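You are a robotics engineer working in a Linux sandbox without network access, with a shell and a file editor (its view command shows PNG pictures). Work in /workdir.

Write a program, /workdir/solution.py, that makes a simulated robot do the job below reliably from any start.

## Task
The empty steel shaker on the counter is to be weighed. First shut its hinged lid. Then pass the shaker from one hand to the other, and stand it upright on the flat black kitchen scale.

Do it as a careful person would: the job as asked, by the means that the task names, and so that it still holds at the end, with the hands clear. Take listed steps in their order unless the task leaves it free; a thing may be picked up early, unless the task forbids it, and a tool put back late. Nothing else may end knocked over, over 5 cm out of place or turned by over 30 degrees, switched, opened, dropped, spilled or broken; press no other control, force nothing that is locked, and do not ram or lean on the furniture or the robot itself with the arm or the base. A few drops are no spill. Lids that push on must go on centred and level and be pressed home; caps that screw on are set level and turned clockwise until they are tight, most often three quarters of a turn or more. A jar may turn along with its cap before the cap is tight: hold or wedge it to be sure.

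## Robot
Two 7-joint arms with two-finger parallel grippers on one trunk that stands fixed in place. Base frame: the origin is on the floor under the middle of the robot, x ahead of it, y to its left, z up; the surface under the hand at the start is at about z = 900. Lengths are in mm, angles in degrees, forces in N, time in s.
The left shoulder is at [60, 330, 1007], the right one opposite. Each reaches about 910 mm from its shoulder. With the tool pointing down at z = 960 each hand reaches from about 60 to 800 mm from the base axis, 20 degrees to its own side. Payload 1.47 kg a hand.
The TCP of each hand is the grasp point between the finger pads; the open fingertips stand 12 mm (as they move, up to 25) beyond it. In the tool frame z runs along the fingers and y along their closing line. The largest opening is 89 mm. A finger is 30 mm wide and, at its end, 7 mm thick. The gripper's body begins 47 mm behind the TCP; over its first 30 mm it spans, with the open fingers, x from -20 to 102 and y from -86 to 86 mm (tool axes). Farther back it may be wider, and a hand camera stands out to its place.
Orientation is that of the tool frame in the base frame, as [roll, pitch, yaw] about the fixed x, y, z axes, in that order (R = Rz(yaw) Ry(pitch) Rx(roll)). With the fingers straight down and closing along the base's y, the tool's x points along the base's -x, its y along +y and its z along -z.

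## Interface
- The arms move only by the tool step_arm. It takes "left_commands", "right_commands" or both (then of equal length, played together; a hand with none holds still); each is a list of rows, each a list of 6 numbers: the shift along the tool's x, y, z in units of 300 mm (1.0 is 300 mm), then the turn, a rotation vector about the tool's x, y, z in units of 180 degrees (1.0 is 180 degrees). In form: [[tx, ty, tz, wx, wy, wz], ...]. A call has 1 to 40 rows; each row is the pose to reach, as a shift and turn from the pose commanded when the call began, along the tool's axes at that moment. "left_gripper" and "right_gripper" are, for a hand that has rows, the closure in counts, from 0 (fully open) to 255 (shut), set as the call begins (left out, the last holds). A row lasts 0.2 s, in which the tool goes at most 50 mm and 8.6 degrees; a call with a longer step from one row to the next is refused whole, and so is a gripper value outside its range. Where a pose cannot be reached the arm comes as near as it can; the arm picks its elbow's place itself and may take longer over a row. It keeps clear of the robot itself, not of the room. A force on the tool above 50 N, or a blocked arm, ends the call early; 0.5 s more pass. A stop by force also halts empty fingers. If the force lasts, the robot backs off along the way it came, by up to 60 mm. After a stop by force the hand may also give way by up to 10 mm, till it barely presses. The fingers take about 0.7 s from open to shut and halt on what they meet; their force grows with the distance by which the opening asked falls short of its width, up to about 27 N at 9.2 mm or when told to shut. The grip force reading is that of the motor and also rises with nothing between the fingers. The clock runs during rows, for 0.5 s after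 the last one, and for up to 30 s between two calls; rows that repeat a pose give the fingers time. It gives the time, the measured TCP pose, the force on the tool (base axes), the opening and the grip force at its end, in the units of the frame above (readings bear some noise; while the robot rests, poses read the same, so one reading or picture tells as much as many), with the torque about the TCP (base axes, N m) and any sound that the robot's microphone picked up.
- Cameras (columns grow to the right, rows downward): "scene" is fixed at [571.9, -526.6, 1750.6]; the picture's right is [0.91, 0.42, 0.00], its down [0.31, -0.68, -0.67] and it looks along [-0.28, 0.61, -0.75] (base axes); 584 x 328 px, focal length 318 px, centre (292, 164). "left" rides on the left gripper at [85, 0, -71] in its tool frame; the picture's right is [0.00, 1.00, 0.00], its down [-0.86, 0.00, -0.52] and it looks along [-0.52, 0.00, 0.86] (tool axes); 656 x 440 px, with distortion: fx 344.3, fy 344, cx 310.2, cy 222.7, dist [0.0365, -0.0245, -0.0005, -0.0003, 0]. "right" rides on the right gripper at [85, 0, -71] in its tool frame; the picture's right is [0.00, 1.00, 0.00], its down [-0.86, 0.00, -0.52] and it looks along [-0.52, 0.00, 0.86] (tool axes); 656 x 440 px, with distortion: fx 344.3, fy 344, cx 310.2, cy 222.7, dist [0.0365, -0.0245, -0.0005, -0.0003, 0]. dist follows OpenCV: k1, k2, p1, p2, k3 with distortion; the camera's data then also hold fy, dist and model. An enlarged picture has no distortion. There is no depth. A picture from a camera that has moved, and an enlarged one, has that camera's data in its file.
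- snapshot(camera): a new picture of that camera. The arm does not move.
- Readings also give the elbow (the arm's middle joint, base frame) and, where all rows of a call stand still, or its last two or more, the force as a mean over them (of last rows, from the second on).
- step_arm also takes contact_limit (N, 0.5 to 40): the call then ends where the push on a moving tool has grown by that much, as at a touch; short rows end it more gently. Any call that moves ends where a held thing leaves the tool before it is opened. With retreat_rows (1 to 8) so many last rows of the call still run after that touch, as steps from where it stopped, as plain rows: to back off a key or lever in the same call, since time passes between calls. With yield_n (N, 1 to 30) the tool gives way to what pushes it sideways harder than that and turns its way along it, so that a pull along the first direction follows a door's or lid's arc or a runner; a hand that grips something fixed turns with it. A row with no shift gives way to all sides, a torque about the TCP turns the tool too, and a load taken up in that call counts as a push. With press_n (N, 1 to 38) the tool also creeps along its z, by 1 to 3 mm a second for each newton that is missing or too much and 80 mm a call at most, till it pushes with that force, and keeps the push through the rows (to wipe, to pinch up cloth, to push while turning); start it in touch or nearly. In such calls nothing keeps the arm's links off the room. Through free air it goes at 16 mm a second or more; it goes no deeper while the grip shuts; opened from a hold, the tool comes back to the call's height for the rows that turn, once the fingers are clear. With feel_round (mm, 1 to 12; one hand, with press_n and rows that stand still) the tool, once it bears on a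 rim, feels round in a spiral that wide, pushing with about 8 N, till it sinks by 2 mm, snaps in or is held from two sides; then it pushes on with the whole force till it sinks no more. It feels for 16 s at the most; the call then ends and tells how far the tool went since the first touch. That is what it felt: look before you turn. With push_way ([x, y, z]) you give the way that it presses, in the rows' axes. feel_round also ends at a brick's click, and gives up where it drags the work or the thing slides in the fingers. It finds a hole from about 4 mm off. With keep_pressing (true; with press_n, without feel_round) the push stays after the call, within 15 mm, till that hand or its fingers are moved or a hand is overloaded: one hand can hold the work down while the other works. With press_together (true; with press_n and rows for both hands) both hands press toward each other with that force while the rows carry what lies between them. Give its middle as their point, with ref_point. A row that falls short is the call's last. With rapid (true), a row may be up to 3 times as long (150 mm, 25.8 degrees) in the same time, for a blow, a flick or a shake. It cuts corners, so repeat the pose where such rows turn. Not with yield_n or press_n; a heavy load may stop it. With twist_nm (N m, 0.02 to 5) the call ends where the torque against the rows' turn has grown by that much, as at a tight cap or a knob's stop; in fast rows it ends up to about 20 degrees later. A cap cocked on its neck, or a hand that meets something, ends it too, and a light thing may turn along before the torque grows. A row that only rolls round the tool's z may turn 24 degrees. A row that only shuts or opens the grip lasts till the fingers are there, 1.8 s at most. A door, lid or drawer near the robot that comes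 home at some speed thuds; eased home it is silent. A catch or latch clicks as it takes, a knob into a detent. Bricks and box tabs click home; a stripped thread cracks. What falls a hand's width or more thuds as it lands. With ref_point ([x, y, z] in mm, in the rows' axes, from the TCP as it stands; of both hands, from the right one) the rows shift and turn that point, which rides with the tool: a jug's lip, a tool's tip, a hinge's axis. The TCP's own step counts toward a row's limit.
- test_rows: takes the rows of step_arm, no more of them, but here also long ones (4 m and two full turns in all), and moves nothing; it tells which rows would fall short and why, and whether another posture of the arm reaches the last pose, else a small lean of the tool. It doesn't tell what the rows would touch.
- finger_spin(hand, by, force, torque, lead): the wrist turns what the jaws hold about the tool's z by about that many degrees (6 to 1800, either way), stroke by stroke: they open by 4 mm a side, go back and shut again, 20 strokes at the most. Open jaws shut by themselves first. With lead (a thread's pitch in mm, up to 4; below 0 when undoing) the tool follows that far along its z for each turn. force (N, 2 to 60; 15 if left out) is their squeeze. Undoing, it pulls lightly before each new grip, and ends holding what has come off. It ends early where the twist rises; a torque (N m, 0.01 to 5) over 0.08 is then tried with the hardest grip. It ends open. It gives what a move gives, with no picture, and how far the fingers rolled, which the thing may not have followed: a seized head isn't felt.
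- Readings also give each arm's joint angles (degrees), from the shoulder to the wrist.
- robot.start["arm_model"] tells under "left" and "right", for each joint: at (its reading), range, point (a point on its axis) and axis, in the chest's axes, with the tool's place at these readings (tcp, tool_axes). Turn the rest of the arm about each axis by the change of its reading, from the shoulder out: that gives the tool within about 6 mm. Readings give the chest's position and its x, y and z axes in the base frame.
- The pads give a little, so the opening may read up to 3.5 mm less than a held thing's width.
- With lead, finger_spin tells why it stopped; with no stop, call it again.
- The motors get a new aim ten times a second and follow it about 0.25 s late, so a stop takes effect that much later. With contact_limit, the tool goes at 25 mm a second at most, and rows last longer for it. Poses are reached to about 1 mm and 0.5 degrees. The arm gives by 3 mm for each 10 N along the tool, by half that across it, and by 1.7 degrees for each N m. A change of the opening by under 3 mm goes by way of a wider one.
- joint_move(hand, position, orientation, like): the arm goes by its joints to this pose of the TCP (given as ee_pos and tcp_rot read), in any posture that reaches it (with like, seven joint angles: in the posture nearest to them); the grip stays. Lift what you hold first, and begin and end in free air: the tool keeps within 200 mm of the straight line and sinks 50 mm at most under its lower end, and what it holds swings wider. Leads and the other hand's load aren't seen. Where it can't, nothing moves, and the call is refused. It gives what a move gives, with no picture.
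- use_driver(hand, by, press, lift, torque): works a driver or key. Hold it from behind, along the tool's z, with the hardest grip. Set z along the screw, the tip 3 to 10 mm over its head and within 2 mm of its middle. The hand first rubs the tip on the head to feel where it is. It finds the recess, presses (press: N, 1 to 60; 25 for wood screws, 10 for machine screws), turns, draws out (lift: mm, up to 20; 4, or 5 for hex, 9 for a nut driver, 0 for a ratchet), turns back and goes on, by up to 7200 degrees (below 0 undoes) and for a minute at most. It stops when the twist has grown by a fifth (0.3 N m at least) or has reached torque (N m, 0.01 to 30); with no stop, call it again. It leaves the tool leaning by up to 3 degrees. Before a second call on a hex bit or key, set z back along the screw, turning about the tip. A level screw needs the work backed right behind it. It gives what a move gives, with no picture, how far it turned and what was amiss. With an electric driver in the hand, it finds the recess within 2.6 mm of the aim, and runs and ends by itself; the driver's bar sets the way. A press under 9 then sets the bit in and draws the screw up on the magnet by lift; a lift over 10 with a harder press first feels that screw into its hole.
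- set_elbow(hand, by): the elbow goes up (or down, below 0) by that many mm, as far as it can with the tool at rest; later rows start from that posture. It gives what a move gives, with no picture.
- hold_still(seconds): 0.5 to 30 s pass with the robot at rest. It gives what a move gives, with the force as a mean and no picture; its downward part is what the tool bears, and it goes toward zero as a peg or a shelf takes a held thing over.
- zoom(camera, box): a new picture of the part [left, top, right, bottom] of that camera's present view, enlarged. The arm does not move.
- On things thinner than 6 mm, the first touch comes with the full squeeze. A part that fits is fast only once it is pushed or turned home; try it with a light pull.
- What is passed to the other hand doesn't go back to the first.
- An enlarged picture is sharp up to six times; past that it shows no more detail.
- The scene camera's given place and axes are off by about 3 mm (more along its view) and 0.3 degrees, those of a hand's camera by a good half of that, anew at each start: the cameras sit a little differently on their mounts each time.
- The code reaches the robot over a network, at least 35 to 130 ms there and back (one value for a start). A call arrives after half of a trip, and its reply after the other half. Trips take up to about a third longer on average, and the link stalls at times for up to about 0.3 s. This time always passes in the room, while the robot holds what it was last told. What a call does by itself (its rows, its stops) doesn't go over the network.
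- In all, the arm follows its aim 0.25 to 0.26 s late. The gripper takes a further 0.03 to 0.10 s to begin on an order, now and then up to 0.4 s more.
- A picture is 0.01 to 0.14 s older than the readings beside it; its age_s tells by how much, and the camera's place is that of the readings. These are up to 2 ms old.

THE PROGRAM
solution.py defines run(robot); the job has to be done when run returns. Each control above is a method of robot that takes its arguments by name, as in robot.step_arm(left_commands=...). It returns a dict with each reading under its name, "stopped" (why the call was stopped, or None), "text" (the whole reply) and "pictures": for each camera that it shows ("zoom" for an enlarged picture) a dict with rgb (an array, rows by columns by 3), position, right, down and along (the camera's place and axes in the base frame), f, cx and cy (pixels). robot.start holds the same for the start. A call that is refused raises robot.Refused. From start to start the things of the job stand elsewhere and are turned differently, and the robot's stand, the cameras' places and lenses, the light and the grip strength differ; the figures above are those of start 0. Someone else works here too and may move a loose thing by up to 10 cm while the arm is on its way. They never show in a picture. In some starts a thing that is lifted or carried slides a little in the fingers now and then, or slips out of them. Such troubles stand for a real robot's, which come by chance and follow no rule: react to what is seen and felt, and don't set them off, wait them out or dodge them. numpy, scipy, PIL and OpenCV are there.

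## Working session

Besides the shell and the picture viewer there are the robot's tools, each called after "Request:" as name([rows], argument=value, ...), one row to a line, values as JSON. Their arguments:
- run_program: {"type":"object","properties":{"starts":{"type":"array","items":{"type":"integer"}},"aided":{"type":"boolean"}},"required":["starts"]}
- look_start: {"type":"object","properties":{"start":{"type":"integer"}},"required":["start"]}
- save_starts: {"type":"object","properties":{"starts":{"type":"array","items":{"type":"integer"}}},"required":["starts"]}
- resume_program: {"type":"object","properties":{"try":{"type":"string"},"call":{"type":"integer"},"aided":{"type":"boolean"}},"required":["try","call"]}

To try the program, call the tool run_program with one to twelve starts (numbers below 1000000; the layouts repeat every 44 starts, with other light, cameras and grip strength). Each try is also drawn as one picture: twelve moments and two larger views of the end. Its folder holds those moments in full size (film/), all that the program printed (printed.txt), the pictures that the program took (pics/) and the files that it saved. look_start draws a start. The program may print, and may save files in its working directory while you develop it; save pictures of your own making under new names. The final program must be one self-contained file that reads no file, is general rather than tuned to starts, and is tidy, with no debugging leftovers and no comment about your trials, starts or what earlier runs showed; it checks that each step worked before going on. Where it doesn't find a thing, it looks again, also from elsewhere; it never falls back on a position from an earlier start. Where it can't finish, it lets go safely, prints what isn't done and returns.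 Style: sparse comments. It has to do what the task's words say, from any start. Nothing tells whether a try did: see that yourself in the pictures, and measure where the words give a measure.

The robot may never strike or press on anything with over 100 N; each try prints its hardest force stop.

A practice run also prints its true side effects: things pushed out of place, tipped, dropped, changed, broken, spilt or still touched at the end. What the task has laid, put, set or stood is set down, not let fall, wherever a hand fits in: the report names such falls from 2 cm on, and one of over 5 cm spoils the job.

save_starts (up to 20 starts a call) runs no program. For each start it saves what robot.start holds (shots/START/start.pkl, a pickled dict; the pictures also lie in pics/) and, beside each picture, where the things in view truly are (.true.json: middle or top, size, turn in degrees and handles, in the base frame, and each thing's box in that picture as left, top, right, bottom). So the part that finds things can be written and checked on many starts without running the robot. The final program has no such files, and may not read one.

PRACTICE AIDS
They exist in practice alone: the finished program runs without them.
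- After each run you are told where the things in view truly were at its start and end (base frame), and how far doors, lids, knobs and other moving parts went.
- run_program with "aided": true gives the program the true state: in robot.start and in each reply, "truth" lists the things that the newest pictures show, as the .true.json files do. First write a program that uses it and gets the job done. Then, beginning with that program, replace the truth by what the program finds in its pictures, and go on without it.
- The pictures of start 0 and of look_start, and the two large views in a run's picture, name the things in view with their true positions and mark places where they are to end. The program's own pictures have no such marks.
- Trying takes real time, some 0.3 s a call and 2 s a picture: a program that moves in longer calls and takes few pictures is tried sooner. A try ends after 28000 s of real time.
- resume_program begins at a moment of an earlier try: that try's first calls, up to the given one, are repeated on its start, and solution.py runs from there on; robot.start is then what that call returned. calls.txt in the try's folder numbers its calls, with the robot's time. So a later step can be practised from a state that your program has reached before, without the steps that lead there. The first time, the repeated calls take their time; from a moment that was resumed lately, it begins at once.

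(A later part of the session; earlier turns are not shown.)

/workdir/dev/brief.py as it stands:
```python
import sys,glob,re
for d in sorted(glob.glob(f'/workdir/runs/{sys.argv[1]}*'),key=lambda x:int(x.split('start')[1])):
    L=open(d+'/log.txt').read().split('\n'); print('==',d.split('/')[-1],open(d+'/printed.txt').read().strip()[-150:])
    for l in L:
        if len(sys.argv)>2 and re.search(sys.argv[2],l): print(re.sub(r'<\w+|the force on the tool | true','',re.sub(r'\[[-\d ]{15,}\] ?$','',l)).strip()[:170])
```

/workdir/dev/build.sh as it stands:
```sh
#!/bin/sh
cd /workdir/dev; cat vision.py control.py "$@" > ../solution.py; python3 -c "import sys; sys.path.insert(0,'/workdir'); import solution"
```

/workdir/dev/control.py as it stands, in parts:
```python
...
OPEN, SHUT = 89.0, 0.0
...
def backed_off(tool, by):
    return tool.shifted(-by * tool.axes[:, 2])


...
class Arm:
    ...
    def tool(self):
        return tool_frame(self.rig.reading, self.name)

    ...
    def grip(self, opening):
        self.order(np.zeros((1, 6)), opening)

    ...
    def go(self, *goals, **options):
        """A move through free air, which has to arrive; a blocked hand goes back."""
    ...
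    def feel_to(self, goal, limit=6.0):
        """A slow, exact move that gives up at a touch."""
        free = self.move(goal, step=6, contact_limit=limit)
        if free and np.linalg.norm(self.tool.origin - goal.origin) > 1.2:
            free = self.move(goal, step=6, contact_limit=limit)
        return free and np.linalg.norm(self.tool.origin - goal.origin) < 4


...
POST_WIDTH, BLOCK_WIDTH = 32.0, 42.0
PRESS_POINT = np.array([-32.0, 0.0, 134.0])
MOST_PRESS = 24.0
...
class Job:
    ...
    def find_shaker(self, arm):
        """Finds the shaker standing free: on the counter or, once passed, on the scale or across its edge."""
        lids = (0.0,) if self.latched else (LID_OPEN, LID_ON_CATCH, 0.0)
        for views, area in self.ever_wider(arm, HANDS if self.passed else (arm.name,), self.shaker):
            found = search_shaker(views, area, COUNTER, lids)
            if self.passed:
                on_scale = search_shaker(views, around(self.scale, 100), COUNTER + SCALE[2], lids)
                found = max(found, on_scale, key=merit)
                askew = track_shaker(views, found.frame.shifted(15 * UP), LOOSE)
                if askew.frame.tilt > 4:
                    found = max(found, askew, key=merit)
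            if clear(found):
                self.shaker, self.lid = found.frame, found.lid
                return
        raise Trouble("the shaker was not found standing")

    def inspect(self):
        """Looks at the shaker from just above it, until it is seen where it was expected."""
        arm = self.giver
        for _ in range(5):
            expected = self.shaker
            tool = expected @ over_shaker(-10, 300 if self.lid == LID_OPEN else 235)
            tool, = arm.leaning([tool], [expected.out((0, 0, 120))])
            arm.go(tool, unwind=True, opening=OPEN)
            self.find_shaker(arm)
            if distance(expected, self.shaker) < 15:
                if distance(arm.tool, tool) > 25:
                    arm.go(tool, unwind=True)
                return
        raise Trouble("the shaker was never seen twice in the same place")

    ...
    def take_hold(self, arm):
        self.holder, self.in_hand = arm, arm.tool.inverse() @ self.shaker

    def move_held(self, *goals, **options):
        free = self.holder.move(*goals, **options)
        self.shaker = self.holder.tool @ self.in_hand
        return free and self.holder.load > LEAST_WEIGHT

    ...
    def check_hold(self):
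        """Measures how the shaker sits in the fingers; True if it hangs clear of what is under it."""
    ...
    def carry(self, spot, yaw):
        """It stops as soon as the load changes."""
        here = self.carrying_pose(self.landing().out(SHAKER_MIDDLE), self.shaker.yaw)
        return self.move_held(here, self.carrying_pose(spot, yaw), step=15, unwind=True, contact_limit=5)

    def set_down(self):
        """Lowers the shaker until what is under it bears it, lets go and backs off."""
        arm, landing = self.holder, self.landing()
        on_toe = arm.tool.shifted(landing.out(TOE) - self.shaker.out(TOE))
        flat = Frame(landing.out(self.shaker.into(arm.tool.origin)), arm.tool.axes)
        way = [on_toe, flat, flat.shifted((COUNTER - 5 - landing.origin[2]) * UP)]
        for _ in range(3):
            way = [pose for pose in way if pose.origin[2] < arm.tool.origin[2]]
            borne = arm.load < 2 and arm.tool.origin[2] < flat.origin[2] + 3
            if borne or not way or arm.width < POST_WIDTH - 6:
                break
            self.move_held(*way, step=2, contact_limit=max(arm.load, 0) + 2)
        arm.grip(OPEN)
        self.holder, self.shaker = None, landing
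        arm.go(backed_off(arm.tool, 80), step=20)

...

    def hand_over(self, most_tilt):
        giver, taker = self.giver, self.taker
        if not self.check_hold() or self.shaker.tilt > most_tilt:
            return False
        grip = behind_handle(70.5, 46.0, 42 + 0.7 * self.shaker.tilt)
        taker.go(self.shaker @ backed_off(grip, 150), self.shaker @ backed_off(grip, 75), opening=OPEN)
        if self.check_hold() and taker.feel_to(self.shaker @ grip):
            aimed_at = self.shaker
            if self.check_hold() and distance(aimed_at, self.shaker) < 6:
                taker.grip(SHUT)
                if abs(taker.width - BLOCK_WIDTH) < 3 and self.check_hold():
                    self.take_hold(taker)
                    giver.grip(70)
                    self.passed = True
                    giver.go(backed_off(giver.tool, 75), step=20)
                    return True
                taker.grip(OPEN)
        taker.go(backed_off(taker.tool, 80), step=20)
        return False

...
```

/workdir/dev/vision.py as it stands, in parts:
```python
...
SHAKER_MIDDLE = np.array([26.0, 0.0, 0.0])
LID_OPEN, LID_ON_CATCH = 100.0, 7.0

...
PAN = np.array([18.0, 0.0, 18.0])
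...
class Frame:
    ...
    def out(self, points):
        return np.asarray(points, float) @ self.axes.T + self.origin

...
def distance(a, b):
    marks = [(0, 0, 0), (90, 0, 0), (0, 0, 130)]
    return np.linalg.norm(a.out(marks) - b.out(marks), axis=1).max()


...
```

View /workdir/runs/011_start12/film.png

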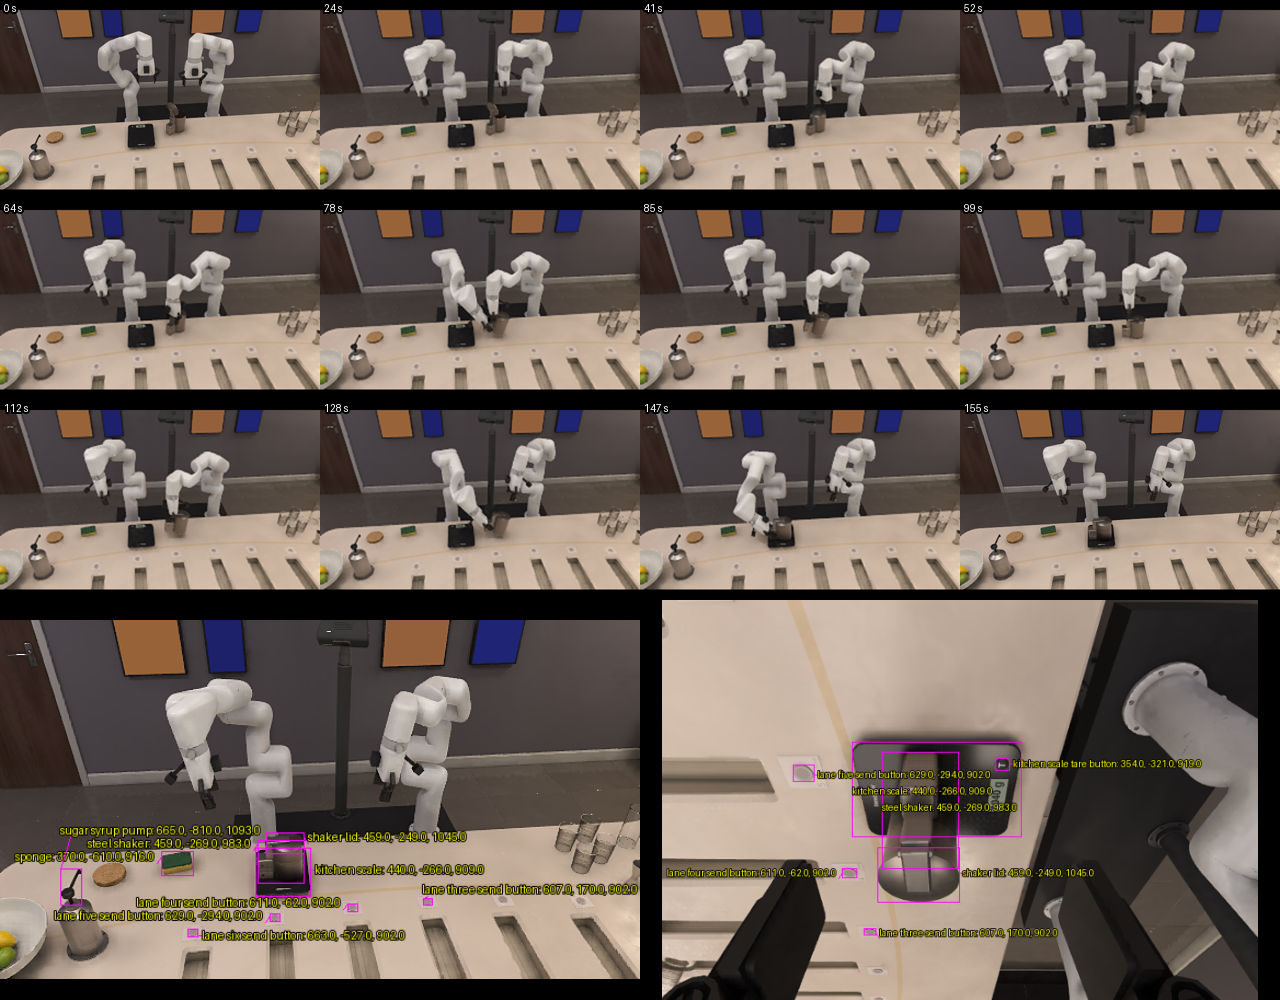

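```bash
cd /workdir; for s in 21 0 6 12; do python3 dev/brief.py 011_start$s ' press_lid<' | cut -c1-110 | sed 's/w0.[0-9]\/[0-9]*//' | awk 'NR>2'| cut -d' ' -f1,7,11-14,22- | tr '\n' ';'; echo; done
```

```text
11 1068] F[0 -0 2] T0.03 -175] STOP  changed by ;12 1066] F[1 2 5] T0.08;13 1066] F[2 -0 6] T0.13;14 1066] F[-3 1 8] T0.06;15 1066] F[1 -0 8] T0.13;16 1066] F[-3 1 8] T0.11;17 1065] F[-4 3 12] T0.08;18 1065] F[-3 3 12] T0.13;19 1063] F[-4 1 12] T0.10;20 1063] F[-4 1 12] T0.10;21 1058] F[1 -0 1] T0.02 -175] STOP  passed its;22 1128] F[0 0 0] T0.02;
11 1067] F[0 0 2] T0.02 53] STOP  changed by ;12 1066] F[-2 1 7] T0.11;13 1066] F[-0 -0 7] T0.17;14 1066] F[-1 2 10] T0.14;15 1065] F[-1 1 10] T0.19;16 1065] F[-3 2 11] T0.16;17 1064] F[-1 1 11] T0.19;18 1063] F[1 3 11] T0.14;19 1058] F[-1 1 6] T0.09 53]  heard: click;20 1127] F[-1 0 -0] T0.02;
11 1054] F[1 -0 0] T0.01;12 1128] F[-0 0 -0] T0.04;17 1087] F[0 0 0] T0.03;18 1067] F[0 0 2] T0.04 28] STOP  changed by as m;19 1067] F[-1 -0 5] T0.09;20 1066] F[-1 -1 6] T0.14;21 1066] F[-2 -1 7] T0.16;22 1066] F[-3 0 9] T0.20;23 1066] F[-3 -0 11] T0.24;24 1065] F[-4 -1 11] T0.23;25 1065] F[-2 0 12] T0.21;26 1064] F[-1 0 11] T0.21;27 1063] F[1 0 11] T0.14;28 1058] F[-1 1 8] T0.15 28]  heard: click;29 1123] F[-1 -1 -1] T0.03;
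12 1068] F[-0 -0 1] T0.02 168] STOP  changed by ;13 1067] F[-1 2 6] T0.03;14 1066] F[-2 2 7] T0.02;15 1066] F[-2 2 7] T0.08;16 1066] F[-2 3 11] T0.07;17 1065] F[-2 2 12] T0.07;18 1065] F[-3 3 11] T0.09;19 1064] F[-2 3 11] T0.06;20 1063] F[-4 5 12] T0.07;21 1059] F[-2 2 6] T0.06 168]  heard: click;22 1125] F[0 -1 -0] T0.02;
```

```bash
cd /workdir; python3 - <<'EOF'
p='dev/control.py'; s=open(p).read()
def rep(a,b):
    global s
    assert s.count(a)==1,(s.count(a),a)
    s=s.replace(a,b)
rep('PRESS_POINT = np.array([-32.0, 0.0, 134.0])','PRESS_POINT = np.array([-53.0, 0.0, 131.0])')
rep('''        if self.check_hold() and taker.feel_to(self.shaker @ grip):
            aimed_at = self.shaker
            if self.check_hold() and distance(aimed_at, self.shaker) < 6:
                taker.grip(SHUT)
                if abs(taker.width - BLOCK_WIDTH) < 3 and self.check_hold():
                    self.take_hold(taker)
                    giver.grip(70)
                    self.passed = True
                    giver.go(backed_off(giver.tool, 75), step=20)
                    return True
                taker.grip(OPEN)
''','''        if self.check_hold() and self.reach_round(grip):
            taker.grip(SHUT)
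            if abs(taker.width - BLOCK_WIDTH) < 3 and self.check_hold():
                self.take_hold(taker)
                giver.grip(70)
                self.passed = True
                giver.go(backed_off(giver.tool, 75), step=20)
                return True
            taker.grip(OPEN)
''')
rep('''    def hand_over(self, most_tilt):
''','''    def reach_round(self, grip):
        """Puts the taker's open fingers round the handle, following it if it shifts."""
        for _ in range(3):
            aim = self.shaker @ grip
            if not (self.taker.feel_to(aim) and self.check_hold()):
                return False
            if np.linalg.norm(self.shaker.out(grip.origin) - aim.origin) < 5:
                return True
        return False

    def hand_over(self, most_tilt):
''')
open(p,'w').write(s)
EOF
cat > dev/force_recover.py <<'EOF'

_bring = Job.bring_over_pan
_count = [0]
def _forced(self):
    k = _count[0]; _count[0] += 1
    if k == 0: self.check_hold(); return
    if k <= 3:
        self.check_hold()
        self.carry(self.scale.out(PAN) + [(0, 135, 0), (15, 105, 0), (-10, 40, 0)][k - 1], -90 + (0, 15, -10)[k - 1]); self.check_hold(); return
    _bring(self)
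Job.bring_over_pan = _forced
EOF
dev/build.sh debug.py force_recover.py
```

```text
(no output)
```

Request:
run_program(starts=[21,19,30], aided=true)

```text
start 21: the program ran to its end; ended at 233 s after 159 calls; force stops 0; side effects: none; picture: runs/012_start21/film.png
truly, at the start (base frame, mm): shaker lid middle [623.0, 108.0, 1088.0], turned to 100.0 degrees (shut 0.0, open 100.0); steel shaker middle [590.0, 116.0, 965.0], turned -14.0 degrees; kitchen scale pan top [558.0, -261.0, 918.0], turned -90.0 degrees; kitchen scale tare button middle [454.0, -316.0, 919.0], slid to -0.0 (shut 0.0, open 2.0); kitchen scale middle [540.0, -261.0, 909.0], turned -90.0 degrees
truly, at the end (base frame, mm): shaker lid middle [559.0, -245.0, 1045.0], turned to -0.0 degrees (shut 0.0, open 100.0); steel shaker middle [559.0, -264.0, 983.0], turned -90.0 degrees; kitchen scale tare button middle [454.0, -316.0, 919.0], slid to -0.0 (shut 0.0, open 2.0); sponge middle [470.0, -610.0, 916.0]; kitchen scale middle [540.0, -261.0, 909.0], turned -90.0 degrees; lane three send button middle [707.0, 170.0, 902.0], slid to -0.0 (shut 0.0, open 2.0); lane four send button middle [711.0, -61.0, 902.0], slid to -0.0 (shut 0.0, open 2.0); lane six send button middle [763.0, -527.0, 902.0], slid to -0.0 (shut 0.0, open 2.0); lane five send button middle [729.0, -294.0, 902.0], slid to -0.0 (shut 0.0, open 2.0)
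truly, parts that move: shaker lid turns from 0 (shut) to 100 (open) degrees: 100 at the start, -0 to 100 on the way, -0 at the end; kitchen scale tare button slides from 0 (shut) to 2 (open) mm: -0 at the start, -0 to -0 on the way, -0 at the end; lane six send button slides from 0 (shut) to 2 (open) mm: -0 at the start, -0 to -0 on the way, -0 at the end; lane five send button slides from 0 (shut) to 2 (open) mm: -0 at the start, -0 to -0 on the way, -0 at the end; lane three send button slides from 0 (shut) to 2 (open) mm: -0 at the start, -0 to -0 on the way, -0 at the end; lane four send button slides from 0 (shut) to 2 (open) mm: -0 at the start, -0 to -0 on the way, -0 at the end; lane two send button slides from 0 (shut) to 2 (open) mm: -0 at the start, -0 to -0 on the way, -0 at the end
Done: the lid is shut, and the shaker has changed hands and stands on the scale.

start 19: the program ran to its end; ended at 246 s after 161 calls; force stops 0; side effects: none; picture: runs/012_start19/film.png
truly, at the start (base frame, mm): shaker lid middle [374.0, 393.0, 1088.0], turned to 100.0 degrees (shut 0.0, open 100.0); steel shaker middle [364.0, 425.0, 965.0], turned -72.0 degrees; kitchen scale pan top [458.0, 69.0, 918.0], turned -90.0 degrees; kitchen scale tare button middle [354.0, 14.0, 919.0], slid to -0.0 (shut 0.0, open 2.0); kitchen scale middle [440.0, 69.0, 909.0], turned -90.0 degrees
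truly, at the end (base frame, mm): shaker lid middle [458.0, 85.0, 1045.0], turned to -0.0 degrees (shut 0.0, open 100.0); steel shaker middle [458.0, 66.0, 983.0], turned -90.0 degrees; kitchen scale tare button middle [354.0, 14.0, 919.0], slid to -0.0 (shut 0.0, open 2.0); kitchen scale middle [440.0, 69.0, 909.0], turned -90.0 degrees; lane two send button middle [621.0, 452.0, 902.0], slid to -0.0 (shut 0.0, open 2.0); lane four send button middle [611.0, -12.0, 902.0], slid to -0.0 (shut 0.0, open 2.0); lane three send button middle [607.0, 220.0, 902.0], slid to -0.0 (shut 0.0, open 2.0); lane five send button middle [629.0, -244.0, 902.0], slid to -0.0 (shut 0.0, open 2.0)
truly, parts that move: shaker lid turns from 0 (shut) to 100 (open) degrees: 100 at the start, -0 to 100 on the way, -0 at the end; kitchen scale tare button slides from 0 (shut) to 2 (open) mm: -0 at the start, -0 to -0 on the way, -0 at the end; lane four send button slides from 0 (shut) to 2 (open) mm: -0 at the start, -0 to -0 on the way, -0 at the end; lane five send button slides from 0 (shut) to 2 (open) mm: -0 at the start, -0 to -0 on the way, -0 at the end; lane two send button slides from 0 (shut) to 2 (open) mm: -0 at the start, -0 to -0 on the way, -0 at the end; lane three send button slides from 0 (shut) to 2 (open) mm: -0 at the start, -0 to -0 on the way, -0 at the end
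Done: the lid is shut, and the shaker has changed hands and stands on the scale.

start 30: the program ran to its end; ended at 235 s after 149 calls; force stops 0; side effects: none; picture: runs/012_start30/film.png
truly, at the start (base frame, mm): shaker lid middle [375.0, 479.0, 1088.0], turned to 100.0 degrees (shut 0.0, open 100.0); steel shaker middle [341.0, 483.0, 965.0], turned -7.0 degrees; kitchen scale pan top [458.0, 87.0, 918.0], turned -90.0 degrees; kitchen scale tare button middle [354.0, 32.0, 919.0], slid to -0.0 (shut 0.0, open 2.0); kitchen scale middle [440.0, 87.0, 909.0], turned -90.0 degrees
truly, at the end (base frame, mm): shaker lid middle [457.0, 106.0, 1045.0], turned to -0.0 degrees (shut 0.0, open 100.0); steel shaker middle [457.0, 86.0, 983.0], turned -90.0 degrees; kitchen scale tare button middle [354.0, 32.0, 919.0], slid to -0.0 (shut 0.0, open 2.0); kitchen scale middle [440.0, 87.0, 909.0], turned -90.0 degrees; lane two send button middle [621.0, 452.0, 902.0], slid to -0.0 (shut 0.0, open 2.0); lane four send button middle [611.0, -12.0, 902.0], slid to -0.0 (shut 0.0, open 2.0); lane three send button middle [607.0, 220.0, 902.0], slid to -0.0 (shut 0.0, open 2.0); lane five send button middle [629.0, -244.0, 902.0], slid to -0.0 (shut 0.0, open 2.0); plastic cup middle [400.0, 760.0, 944.0], turned -90.0 degrees
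truly, parts that move: shaker lid turns from 0 (shut) to 100 (open) degrees: 100 at the start, -0 to 100 on the way, -0 at the end; kitchen scale tare button slides from 0 (shut) to 2 (open) mm: -0 at the start, -0 to -0 on the way, -0 at the end; lane four send button slides from 0 (shut) to 2 (open) mm: -0 at the start, -0 to -0 on the way, -0 at the end; lane five send button slides from 0 (shut) to 2 (open) mm: -0 at the start, -0 to -0 on the way, -0 at the end; lane two send button slides from 0 (shut) to 2 (open) mm: -0 at the start, -0 to -0 on the way, -0 at the end; lane three send button slides from 0 (shut) to 2 (open) mm: -0 at the start, -0 to -0 on the way, -0 at the end; lane one send button slides from 0 (shut) to 2 (open) mm: -0 at the start, -0 to -0 on the way, -0 at the end
Done: the lid is shut, and the shaker has changed hands and stands on the scale.
```

```bash
cd /workdir; python3 dev/brief.py 012_start19 '.' | sed -n '/watch l/,$p' | grep -v 'scale [12]\|watch\|w88\|w89' | cut -c1-125 | sed 's/ lid -0.0//; s/ lid 0//; s/\[[-0-9 ]\{18,\}\]//' ; for s in 21 19 30; do python3 dev/brief.py 012_start$s ' press_lid<' | cut -c1-110 | sed 's/w0.[0-9]\/[0-9]*//' | awk 'NR>2'| cut -d' ' -f7,11-13,22- | tr '\n' ';'; echo; done
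```

```text
> check_hold track_shaker 2 [439.7 262.8 937.0] yaw -89.1 tilt 1.0 m 0.79/286 ERR[-0.1 -0.6 2.5] -0.1 tilt 0
56 104.7 set_down r [440 219 947] [-89 42 1] F[-2 -0 1] T0.38 w42.1/28
> find_shaker search_shaker 2 [439.0 264.9 900.0] yaw -89.6 tilt 0.0 m 0.82/617 ERR[0.1 -0.3 0.0] -0.6 tilt 0
> find_shaker search_shaker 2 [400.9 103.4 918.0] yaw -80.4 tilt 0.0 m 0.28/587 ERR[160.6 -35.8 18.0] 8.6 tilt 0 lid -0
> find_shaker track_shaker 2 [439.2 265.2 901.6] yaw -89.9 tilt 0.3 m 0.81/618 ERR[-0.1 -0.8 1.6] -0.9 tilt 0
64 114.7 pick_up r [441 180 1069] [-90 35 1] F[-0 -0 -1] T0.01 w70.2/0
> still_there refine 2 [439.2 264.7 900.0] yaw -89.3 tilt 0.0 m 0.84/568 ERR[0.3 0.0 0.0] -0.3 tilt 0
67 118.8 pick_up r [437 221 1014] [-89 35 0] F[0 0 -0] T0.03 w70.2/0
68 120.0 pick_up r [440 220 1011] [-89 35 0] F[-1 0 -1] T0.00 w70.2/0
> still_there refine 2 [439.4 264.6 900.0] yaw -89.3 tilt 0.0 m 0.82/474 ERR[0.4 0.2 0.0] -0.3 tilt 0
71 122.5 pick_up r [439 220 1010] [-89 35 0] F[0 0 0] T0.36 w31.9/28
72 124.8 pick_up r [440 218 1053] [-89 35 0] F[0 0 -10] T0.35 w31.9/28
> check_hold track_shaker 2 [440.1 262.4 944.3] yaw -89.3 tilt 0.7 m 0.84/356 ERR[-0.4 -0.0 2.7] -0.3 tilt 0
75 128.6 carry r [456 158 1050] [-90 36 -0] F[-0 1 -11] T0.32 w31.9/28
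> check_hold track_shaker 2 [455.8 203.5 941.6] yaw -89.8 tilt 0.0 m 0.84/359 ERR[0.7 0.9 1.0] 0.2 tilt 1
78 133.3 set_down r [457 160 1028] [-90 36 0] F[-1 1 -5] T0.33 w31.9/28  STOP  changed by as much as 
79 134.9 set_down r [456 158 1028] [-90 36 -0] F[0 1 -5] T0.23 w31.9/28  STOP  changed by as much as 
80 136.7 set_down r [457 158 1028] [-90 36 0] F[-1 0 -5] T0.32 w31.9/28  STOP  changed by as much as 
> find_shaker search_shaker 2 [455.8 221.1 900.0] yaw -88.6 tilt 0.0 m 0.61/620 ERR[-4.5 1.1 -13.6] 0.4 tilt 9
> find_shaker search_shaker 2 [433.4 173.4 918.0] yaw -179.1 tilt 0.0 m 0.29/755 ERR[11.4 -56.3 2.1] -90.1 tilt 9 lid -
> find_shaker track_shaker 2 [455.5 208.1 911.4] yaw -89.5 tilt 8.1 m 0.84/623 ERR[-0.8 -0.2 1.5] -0.5 tilt 9
88 147.6 pick_up r [454 148 1090] [-89 27 -0] F[0 0 -1] T0.04 w70.3/0
> still_there refine 2 [454.8 208.3 910.9] yaw -89.2 tilt 7.5 m 0.84/574 ERR[-0.1 -0.2 0.6] -0.2 tilt 9
91 151.7 pick_up r [455 179 1029] [-89 28 0] F[-0 -1 0] T0.01 w70.3/0
> still_there refine 2 [454.5 208.3 911.3] yaw -88.8 tilt 7.4 m 0.85/475 ERR[0.1 0.1 0.8] 0.2 tilt 9
94 153.4 pick_up r [456 178 1029] [-89 28 0] F[1 1 0] T0.04 w31.8/28
95 156.1 pick_up r [455 178 1063] [-89 27 1] F[-1 0 -11] T0.23 w31.8/28
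> check_hold track_shaker 2 [454.5 203.4 944.1] yaw -88.9 tilt 9.7 m 0.85/375 ERR[1.5 -0.2 0.3] 0.1 tilt 9
98 159.9 carry r [484 129 1055] [-75 36 9] F[-0 1 -10] T0.34 w31.8/28
> check_hold track_shaker 2 [471.6 173.6 943.4] yaw -75.2 tilt 0.2 m 0.87/368 ERR[1.1 0.4 0.7] -0.2 tilt 1
101 164.8 set_down r [485 130 1032] [-75 36 9] F[-1 0 -6] T0.23 w31.8/27  STOP  changed by as much as w
102 166.5 set_down r [485 130 1032] [-75 36 9] F[-1 0 -4] T0.19 w31.8/28  STOP  changed by as much as w
103 168.1 set_down r [484 129 1032] [-75 36 9] F[0 2 -4] T0.35 w31.8/28  STOP  changed by as much as wa
> find_shaker search_shaker 2 [474.0 198.6 900.0] yaw -71.8 tilt 0.0 m 0.53/590 ERR[-7.2 2.9 -17.2] 1.2 tilt 11 lid -0.
> find_shaker search_shaker 2 [474.8 124.7 918.0] yaw -78.0 tilt 0.0 m 0.31/595 ERR[65.7 -21.6 -13.0] -5.0 tilt 11 lid 
> find_shaker track_shaker 2 [473.2 180.5 914.5] yaw -73.6 tilt 11.0 m 0.81/603 ERR[-1.5 0.5 1.4] -0.6 tilt 11
111 180.3 pick_up r [497 135 1098] [-74 23 10] F[0 1 -0] T0.04 w70.4/0
> still_there refine 2 [473.9 177.8 915.1] yaw -73.2 tilt 11.6 m 0.81/570 ERR[0.3 0.5 1.8] -0.2 tilt 11
114 184.5 pick_up r [487 158 1032] [-74 22 10] F[2 0 -0] T0.02 w70.4/0
115 185.7 pick_up r [486 159 1034] [-75 22 9] F[0 0 0] T0.01 w70.4/0
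> still_there refine 2 [474.2 177.1 915.0] yaw -73.1 tilt 11.8 m 0.79/471 ERR[0.8 0.7 1.7] -0.1 tilt 11
118 187.3 pick_up r [486 159 1034] [-75 22 9] F[0 1 1] T0.06 w31.9/28
119 190.1 pick_up r [486 159 1066] [-75 22 9] F[-0 1 -10] T0.22 w31.9/28
> check_hold track_shaker 2 [473.5 177.5 946.9] yaw -73.2 tilt 11.9 m 0.87/368 ERR[0.4 1.1 1.7] -0.2 tilt 11
122 195.8 carry r [440 63 1054] [-100 34 -6] F[0 -1 -10] T0.31 w31.9/28
> check_hold track_shaker 2 [447.6 106.8 941.4] yaw -99.9 tilt 0.2 m 0.88/372 ERR[1.3 -0.0 0.9] 0.1 tilt 1
125 200.6 set_down r [440 62 1032] [-100 35 -6] F[-0 0 -7] T0.11 w31.9/28  STOP  changed by as much a
126 202.3 set_down r [441 62 1032] [-100 35 -6] F[-0 -1 -7] T0.15 w31.9/28  STOP  changed by as much 
127 203.9 set_down r [440 62 1032] [-100 35 -6] F[-0 0 -7] T0.21 w31.9/28  STOP  changed by as much a
> find_shaker search_shaker 2 [448.6 105.6 900.0] yaw -100.2 tilt 0.0 m 0.60/627 ERR[2.4 0.6 -18.0] 0.8 tilt 0
> find_shaker search_shaker 2 [448.5 106.8 918.0] yaw -100.2 tilt 0.0 m 0.87/623 ERR[1.2 0.3 0.0] 0.8 tilt 0
> find_shaker track_shaker 2 [448.4 105.7 919.1] yaw -100.2 tilt 0.6 m 0.86/627 ERR[1.5 0.3 1.5] 0.8 tilt 0
135 214.2 pick_up r [435 22 1091] [-100 34 -6] F[1 -0 0] T0.03 w70.5/0
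> still_there refine 2 [448.1 107.3 918.0] yaw -100.5 tilt 0.0 m 0.85/576 ERR[0.8 -0.4 0.0] 0.5 tilt 0
138 218.5 pick_up r [440 64 1028] [-100 35 -6] F[-0 0 -1] T0.05 w70.5/0
139 219.7 pick_up r [440 62 1030] [-101 34 -7] F[0 -1 0] T0.02 w70.5/0
> still_there refine 2 [448.0 106.9 918.0] yaw -100.6 tilt 0.0 m 0.87/480 ERR[1.3 -0.5 0.0] 0.4 tilt 0
142 221.3 pick_up r [440 62 1030] [-101 34 -7] F[1 0 -1] T0.01 w32.1/28
143 223.9 pick_up r [441 62 1053] [-101 34 -7] F[-0 0 -10] T0.31 w32.1/28
> check_hold track_shaker 2 [448.7 105.7 941.7] yaw -100.4 tilt 0.9 m 0.87/381 ERR[0.1 -0.2 1.2] -0.4 tilt 0
147 226.0 bring_over_pan r [440 61 1053] [-101 35 -7] F[0 -0 -11] T0.34 w32.1/28
148 228.5 carry r [458 20 1054] [-90 36 -0] F[0 -0 -10] T0.33 w32.1/28
> check_hold track_shaker 2 [458.2 66.1 943.7] yaw -90.1 tilt 0.4 m 0.88/383 ERR[0.7 0.1 1.3] -0.1 tilt 1
152 233.5 set_down r [459 18 1030] [-90 36 -1] F[-0 -0 -8] T0.21 w32.1/28  STOP  changed by as much as
153 235.4 set_down r [459 20 1030] [-90 36 -0] F[-0 -0 -8] T0.21 w32.1/28  STOP  changed by as much as
154 237.2 set_down r [458 19 1030] [-90 36 -0] F[-1 -1 -5] T0.19 w32.1/28  STOP  changed by as much as
> find_shaker search_shaker 2 [457.9 77.7 900.0] yaw -89.6 tilt 0.0 m 0.48/623 ERR[-11.7 0.1 -18.0] 0.4 tilt 0
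> find_shaker search_shaker 2 [457.7 65.6 918.0] yaw -90.8 tilt 0.0 m 0.83/624 ERR[0.4 -0.8 0.0] -0.8 tilt 0
> find_shaker track_shaker 2 [457.8 64.6 919.4] yaw -90.9 tilt 0.5 m 0.84/624 ERR[0.8 -0.9 1.7] -0.9 tilt 0
1063] F[0 -0 1] -174] STOP  changed by ;1061] F[-0 3 4];1061] F[-0 1 7];1061] F[-2 3 8];1060] F[-1 1 8];1060] F[-2 3 10];1060] F[-1 3 10];1059] F[-2 4 10];1058] F[-2 1 10];1057] F[-2 1 10];1052] F[-2 2 7] -174]  heard: click;1124] F[0 0 0];
1048] F[1 0 0];1125] F[0 0 -1];1086] F[-0 0 0];1067] F[0 0 2] 97] STOP  changed by;1065] F[-1 2 7];1065] F[-3 2 8];1065] F[-3 1 9];1064] F[-2 2 8];1062] F[-2 1 9];1061] F[-1 1 8];1056] F[0 1 -0] 97]  heard: click;1126] F[0 1 1];
1067] F[0 0 1] 120] STOP  changed b;1066] F[-2 -1 7];1065] F[-4 1 7];1065] F[-2 -0 8];1065] F[-2 -2 9];1064] F[-5 0 9];1063] F[-4 0 11];1062] F[-5 -1 9];1056] F[0 -0 0] 120]  heard: clic;1126] F[0 -0 1];
```

```bash
cd /workdir; python3 dev/brief.py 012 'lid 7 m' | cut -c1-140; python3 - <<'EOF'
p='dev/control.py'; s=open(p).read()
def rep(a,b,n=1):
    global s
    assert s.count(a)==n,(s.count(a),a)
    s=s.replace(a,b)
rep('PRESS_POINT = np.array([-53.0, 0.0, 131.0])','PRESS_POINT = np.array([-50.0, 0.0, 131.0])')
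rep('''            borne = arm.load < 2 and arm.tool.origin[2] < flat.origin[2] + 3
            if borne or not way or arm.width < POST_WIDTH - 6:
                break
            self.move_held(*way, step=2, contact_limit=max(arm.load, 0) + 2)
''','''            if not way or arm.width < POST_WIDTH - 6:
                break
            self.move_held(*way, step=2, contact_limit=max(arm.load, 0) + 2)
            if arm.tool.origin[2] < flat.origin[2] + 3:
                break
''')
rep('(LID_OPEN, LID_ON_CATCH, 0.0)','(LID_OPEN, LID_AJAR, LID_ON_CATCH, 0.0)')
rep('self.lid == LID_OPEN','self.lid > LID_ON_CATCH',2)
open(p,'w').write(s)
p='dev/vision.py'; s=open(p).read()
rep('LID_OPEN, LID_ON_CATCH = 100.0, 7.0','LID_OPEN, LID_AJAR, LID_ON_CATCH = 100.0, 80.0, 7.0')
open(p,'w').write(s)
EOF
cat > dev/over.py <<'EOF'
import sys,glob,re
for d in sorted(glob.glob(f'/workdir/runs/{sys.argv[1]}*'),key=lambda x:int(x.split('start')[1])):
    L=open(d+'/log.txt').read().split('\n'); seq=[]; ms={}; tilt=0; fmax=0; grip=0
    for l in L:
        m=re.match(r'\d+ [\d.]+ (\w+)\S* ([lr]) .*F\[(.*?)\].* w([\d.]+)/(\d+)',l)
        if m:
            k=m[1].replace('_lid','').replace('hand_over','HO').replace('bring_over_pan','bop')
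            if k not in('inspect','watch','bop') and (not seq or seq[-1]!=k): seq.append(k)
            f=sum(float(x)**2 for x in m[3].split())**.5; fmax=max(fmax,f)
            if 30<float(m[4])<45: grip=max(grip,int(m[5]))
        m=re.match(r'\s+> (\w+)\S* (\w+) .* tilt ([\d.]+) lid \d+ m ([\d.]+)/(\d+)',l)
        if m and 'stands_on_pan' not in l:
            k=m[1][:9] if m[2]!='scale' else 'scale'; ms[k]=min(ms.get(k,1),float(m[4])); tilt=max(tilt,float(m[3]))
    print(d.split('start')[1],open(d+'/printed.txt').read().strip()[:8],' '.join(seq),'| grip',grip,'F%.0f'%fmax,'tilt',tilt,' '.join(f'{k}:{v}' for k,v in ms.items()))
EOF
dev/build.sh debug.py
```

```text
== 012_start19 Done: the lid is shut, and the shaker has changed hands and stands on the scale.
> find_shaker search_shaker 1 [365.4 425.0 900.0] yaw -69.9 tilt 0.0 lid 7 m 0.84/247 ERR[0.4 2.6 0.0] 2.1 tilt 0 lid 6.9
> find_shaker search_shaker 1 [394.6 336.7 900.0] yaw -69.9 tilt 0.0 lid 7 m 0.85/273 ERR[0.5 1.1 0.0] 1.1 tilt 0 lid 6.9
> find_shaker search_shaker 1 [394.0 336.8 900.0] yaw -70.6 tilt 0.0 lid 7 m 0.91/248 ERR[0.2 0.2 0.0] 0.4 tilt 0 lid 6.9
== 012_start21 Done: the lid is shut, and the shaker has changed hands and stands on the scale.
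> find_shaker search_shaker 1 [590.4 115.0 900.0] yaw -17.1 tilt 0.0 lid 7 m 0.85/255 ERR[0.6 -2.8 0.0] -3.1 tilt 0 lid 6.9
== 012_start30 Done: the lid is shut, and the shaker has changed hands and stands on the scale.
> find_shaker search_shaker 1 [342.3 481.3 900.0] yaw -9.2 tilt 0.0 lid 7 m 0.87/244 ERR[1.5 -2.9 0.0] -2.2 tilt 0 lid 6.9
```

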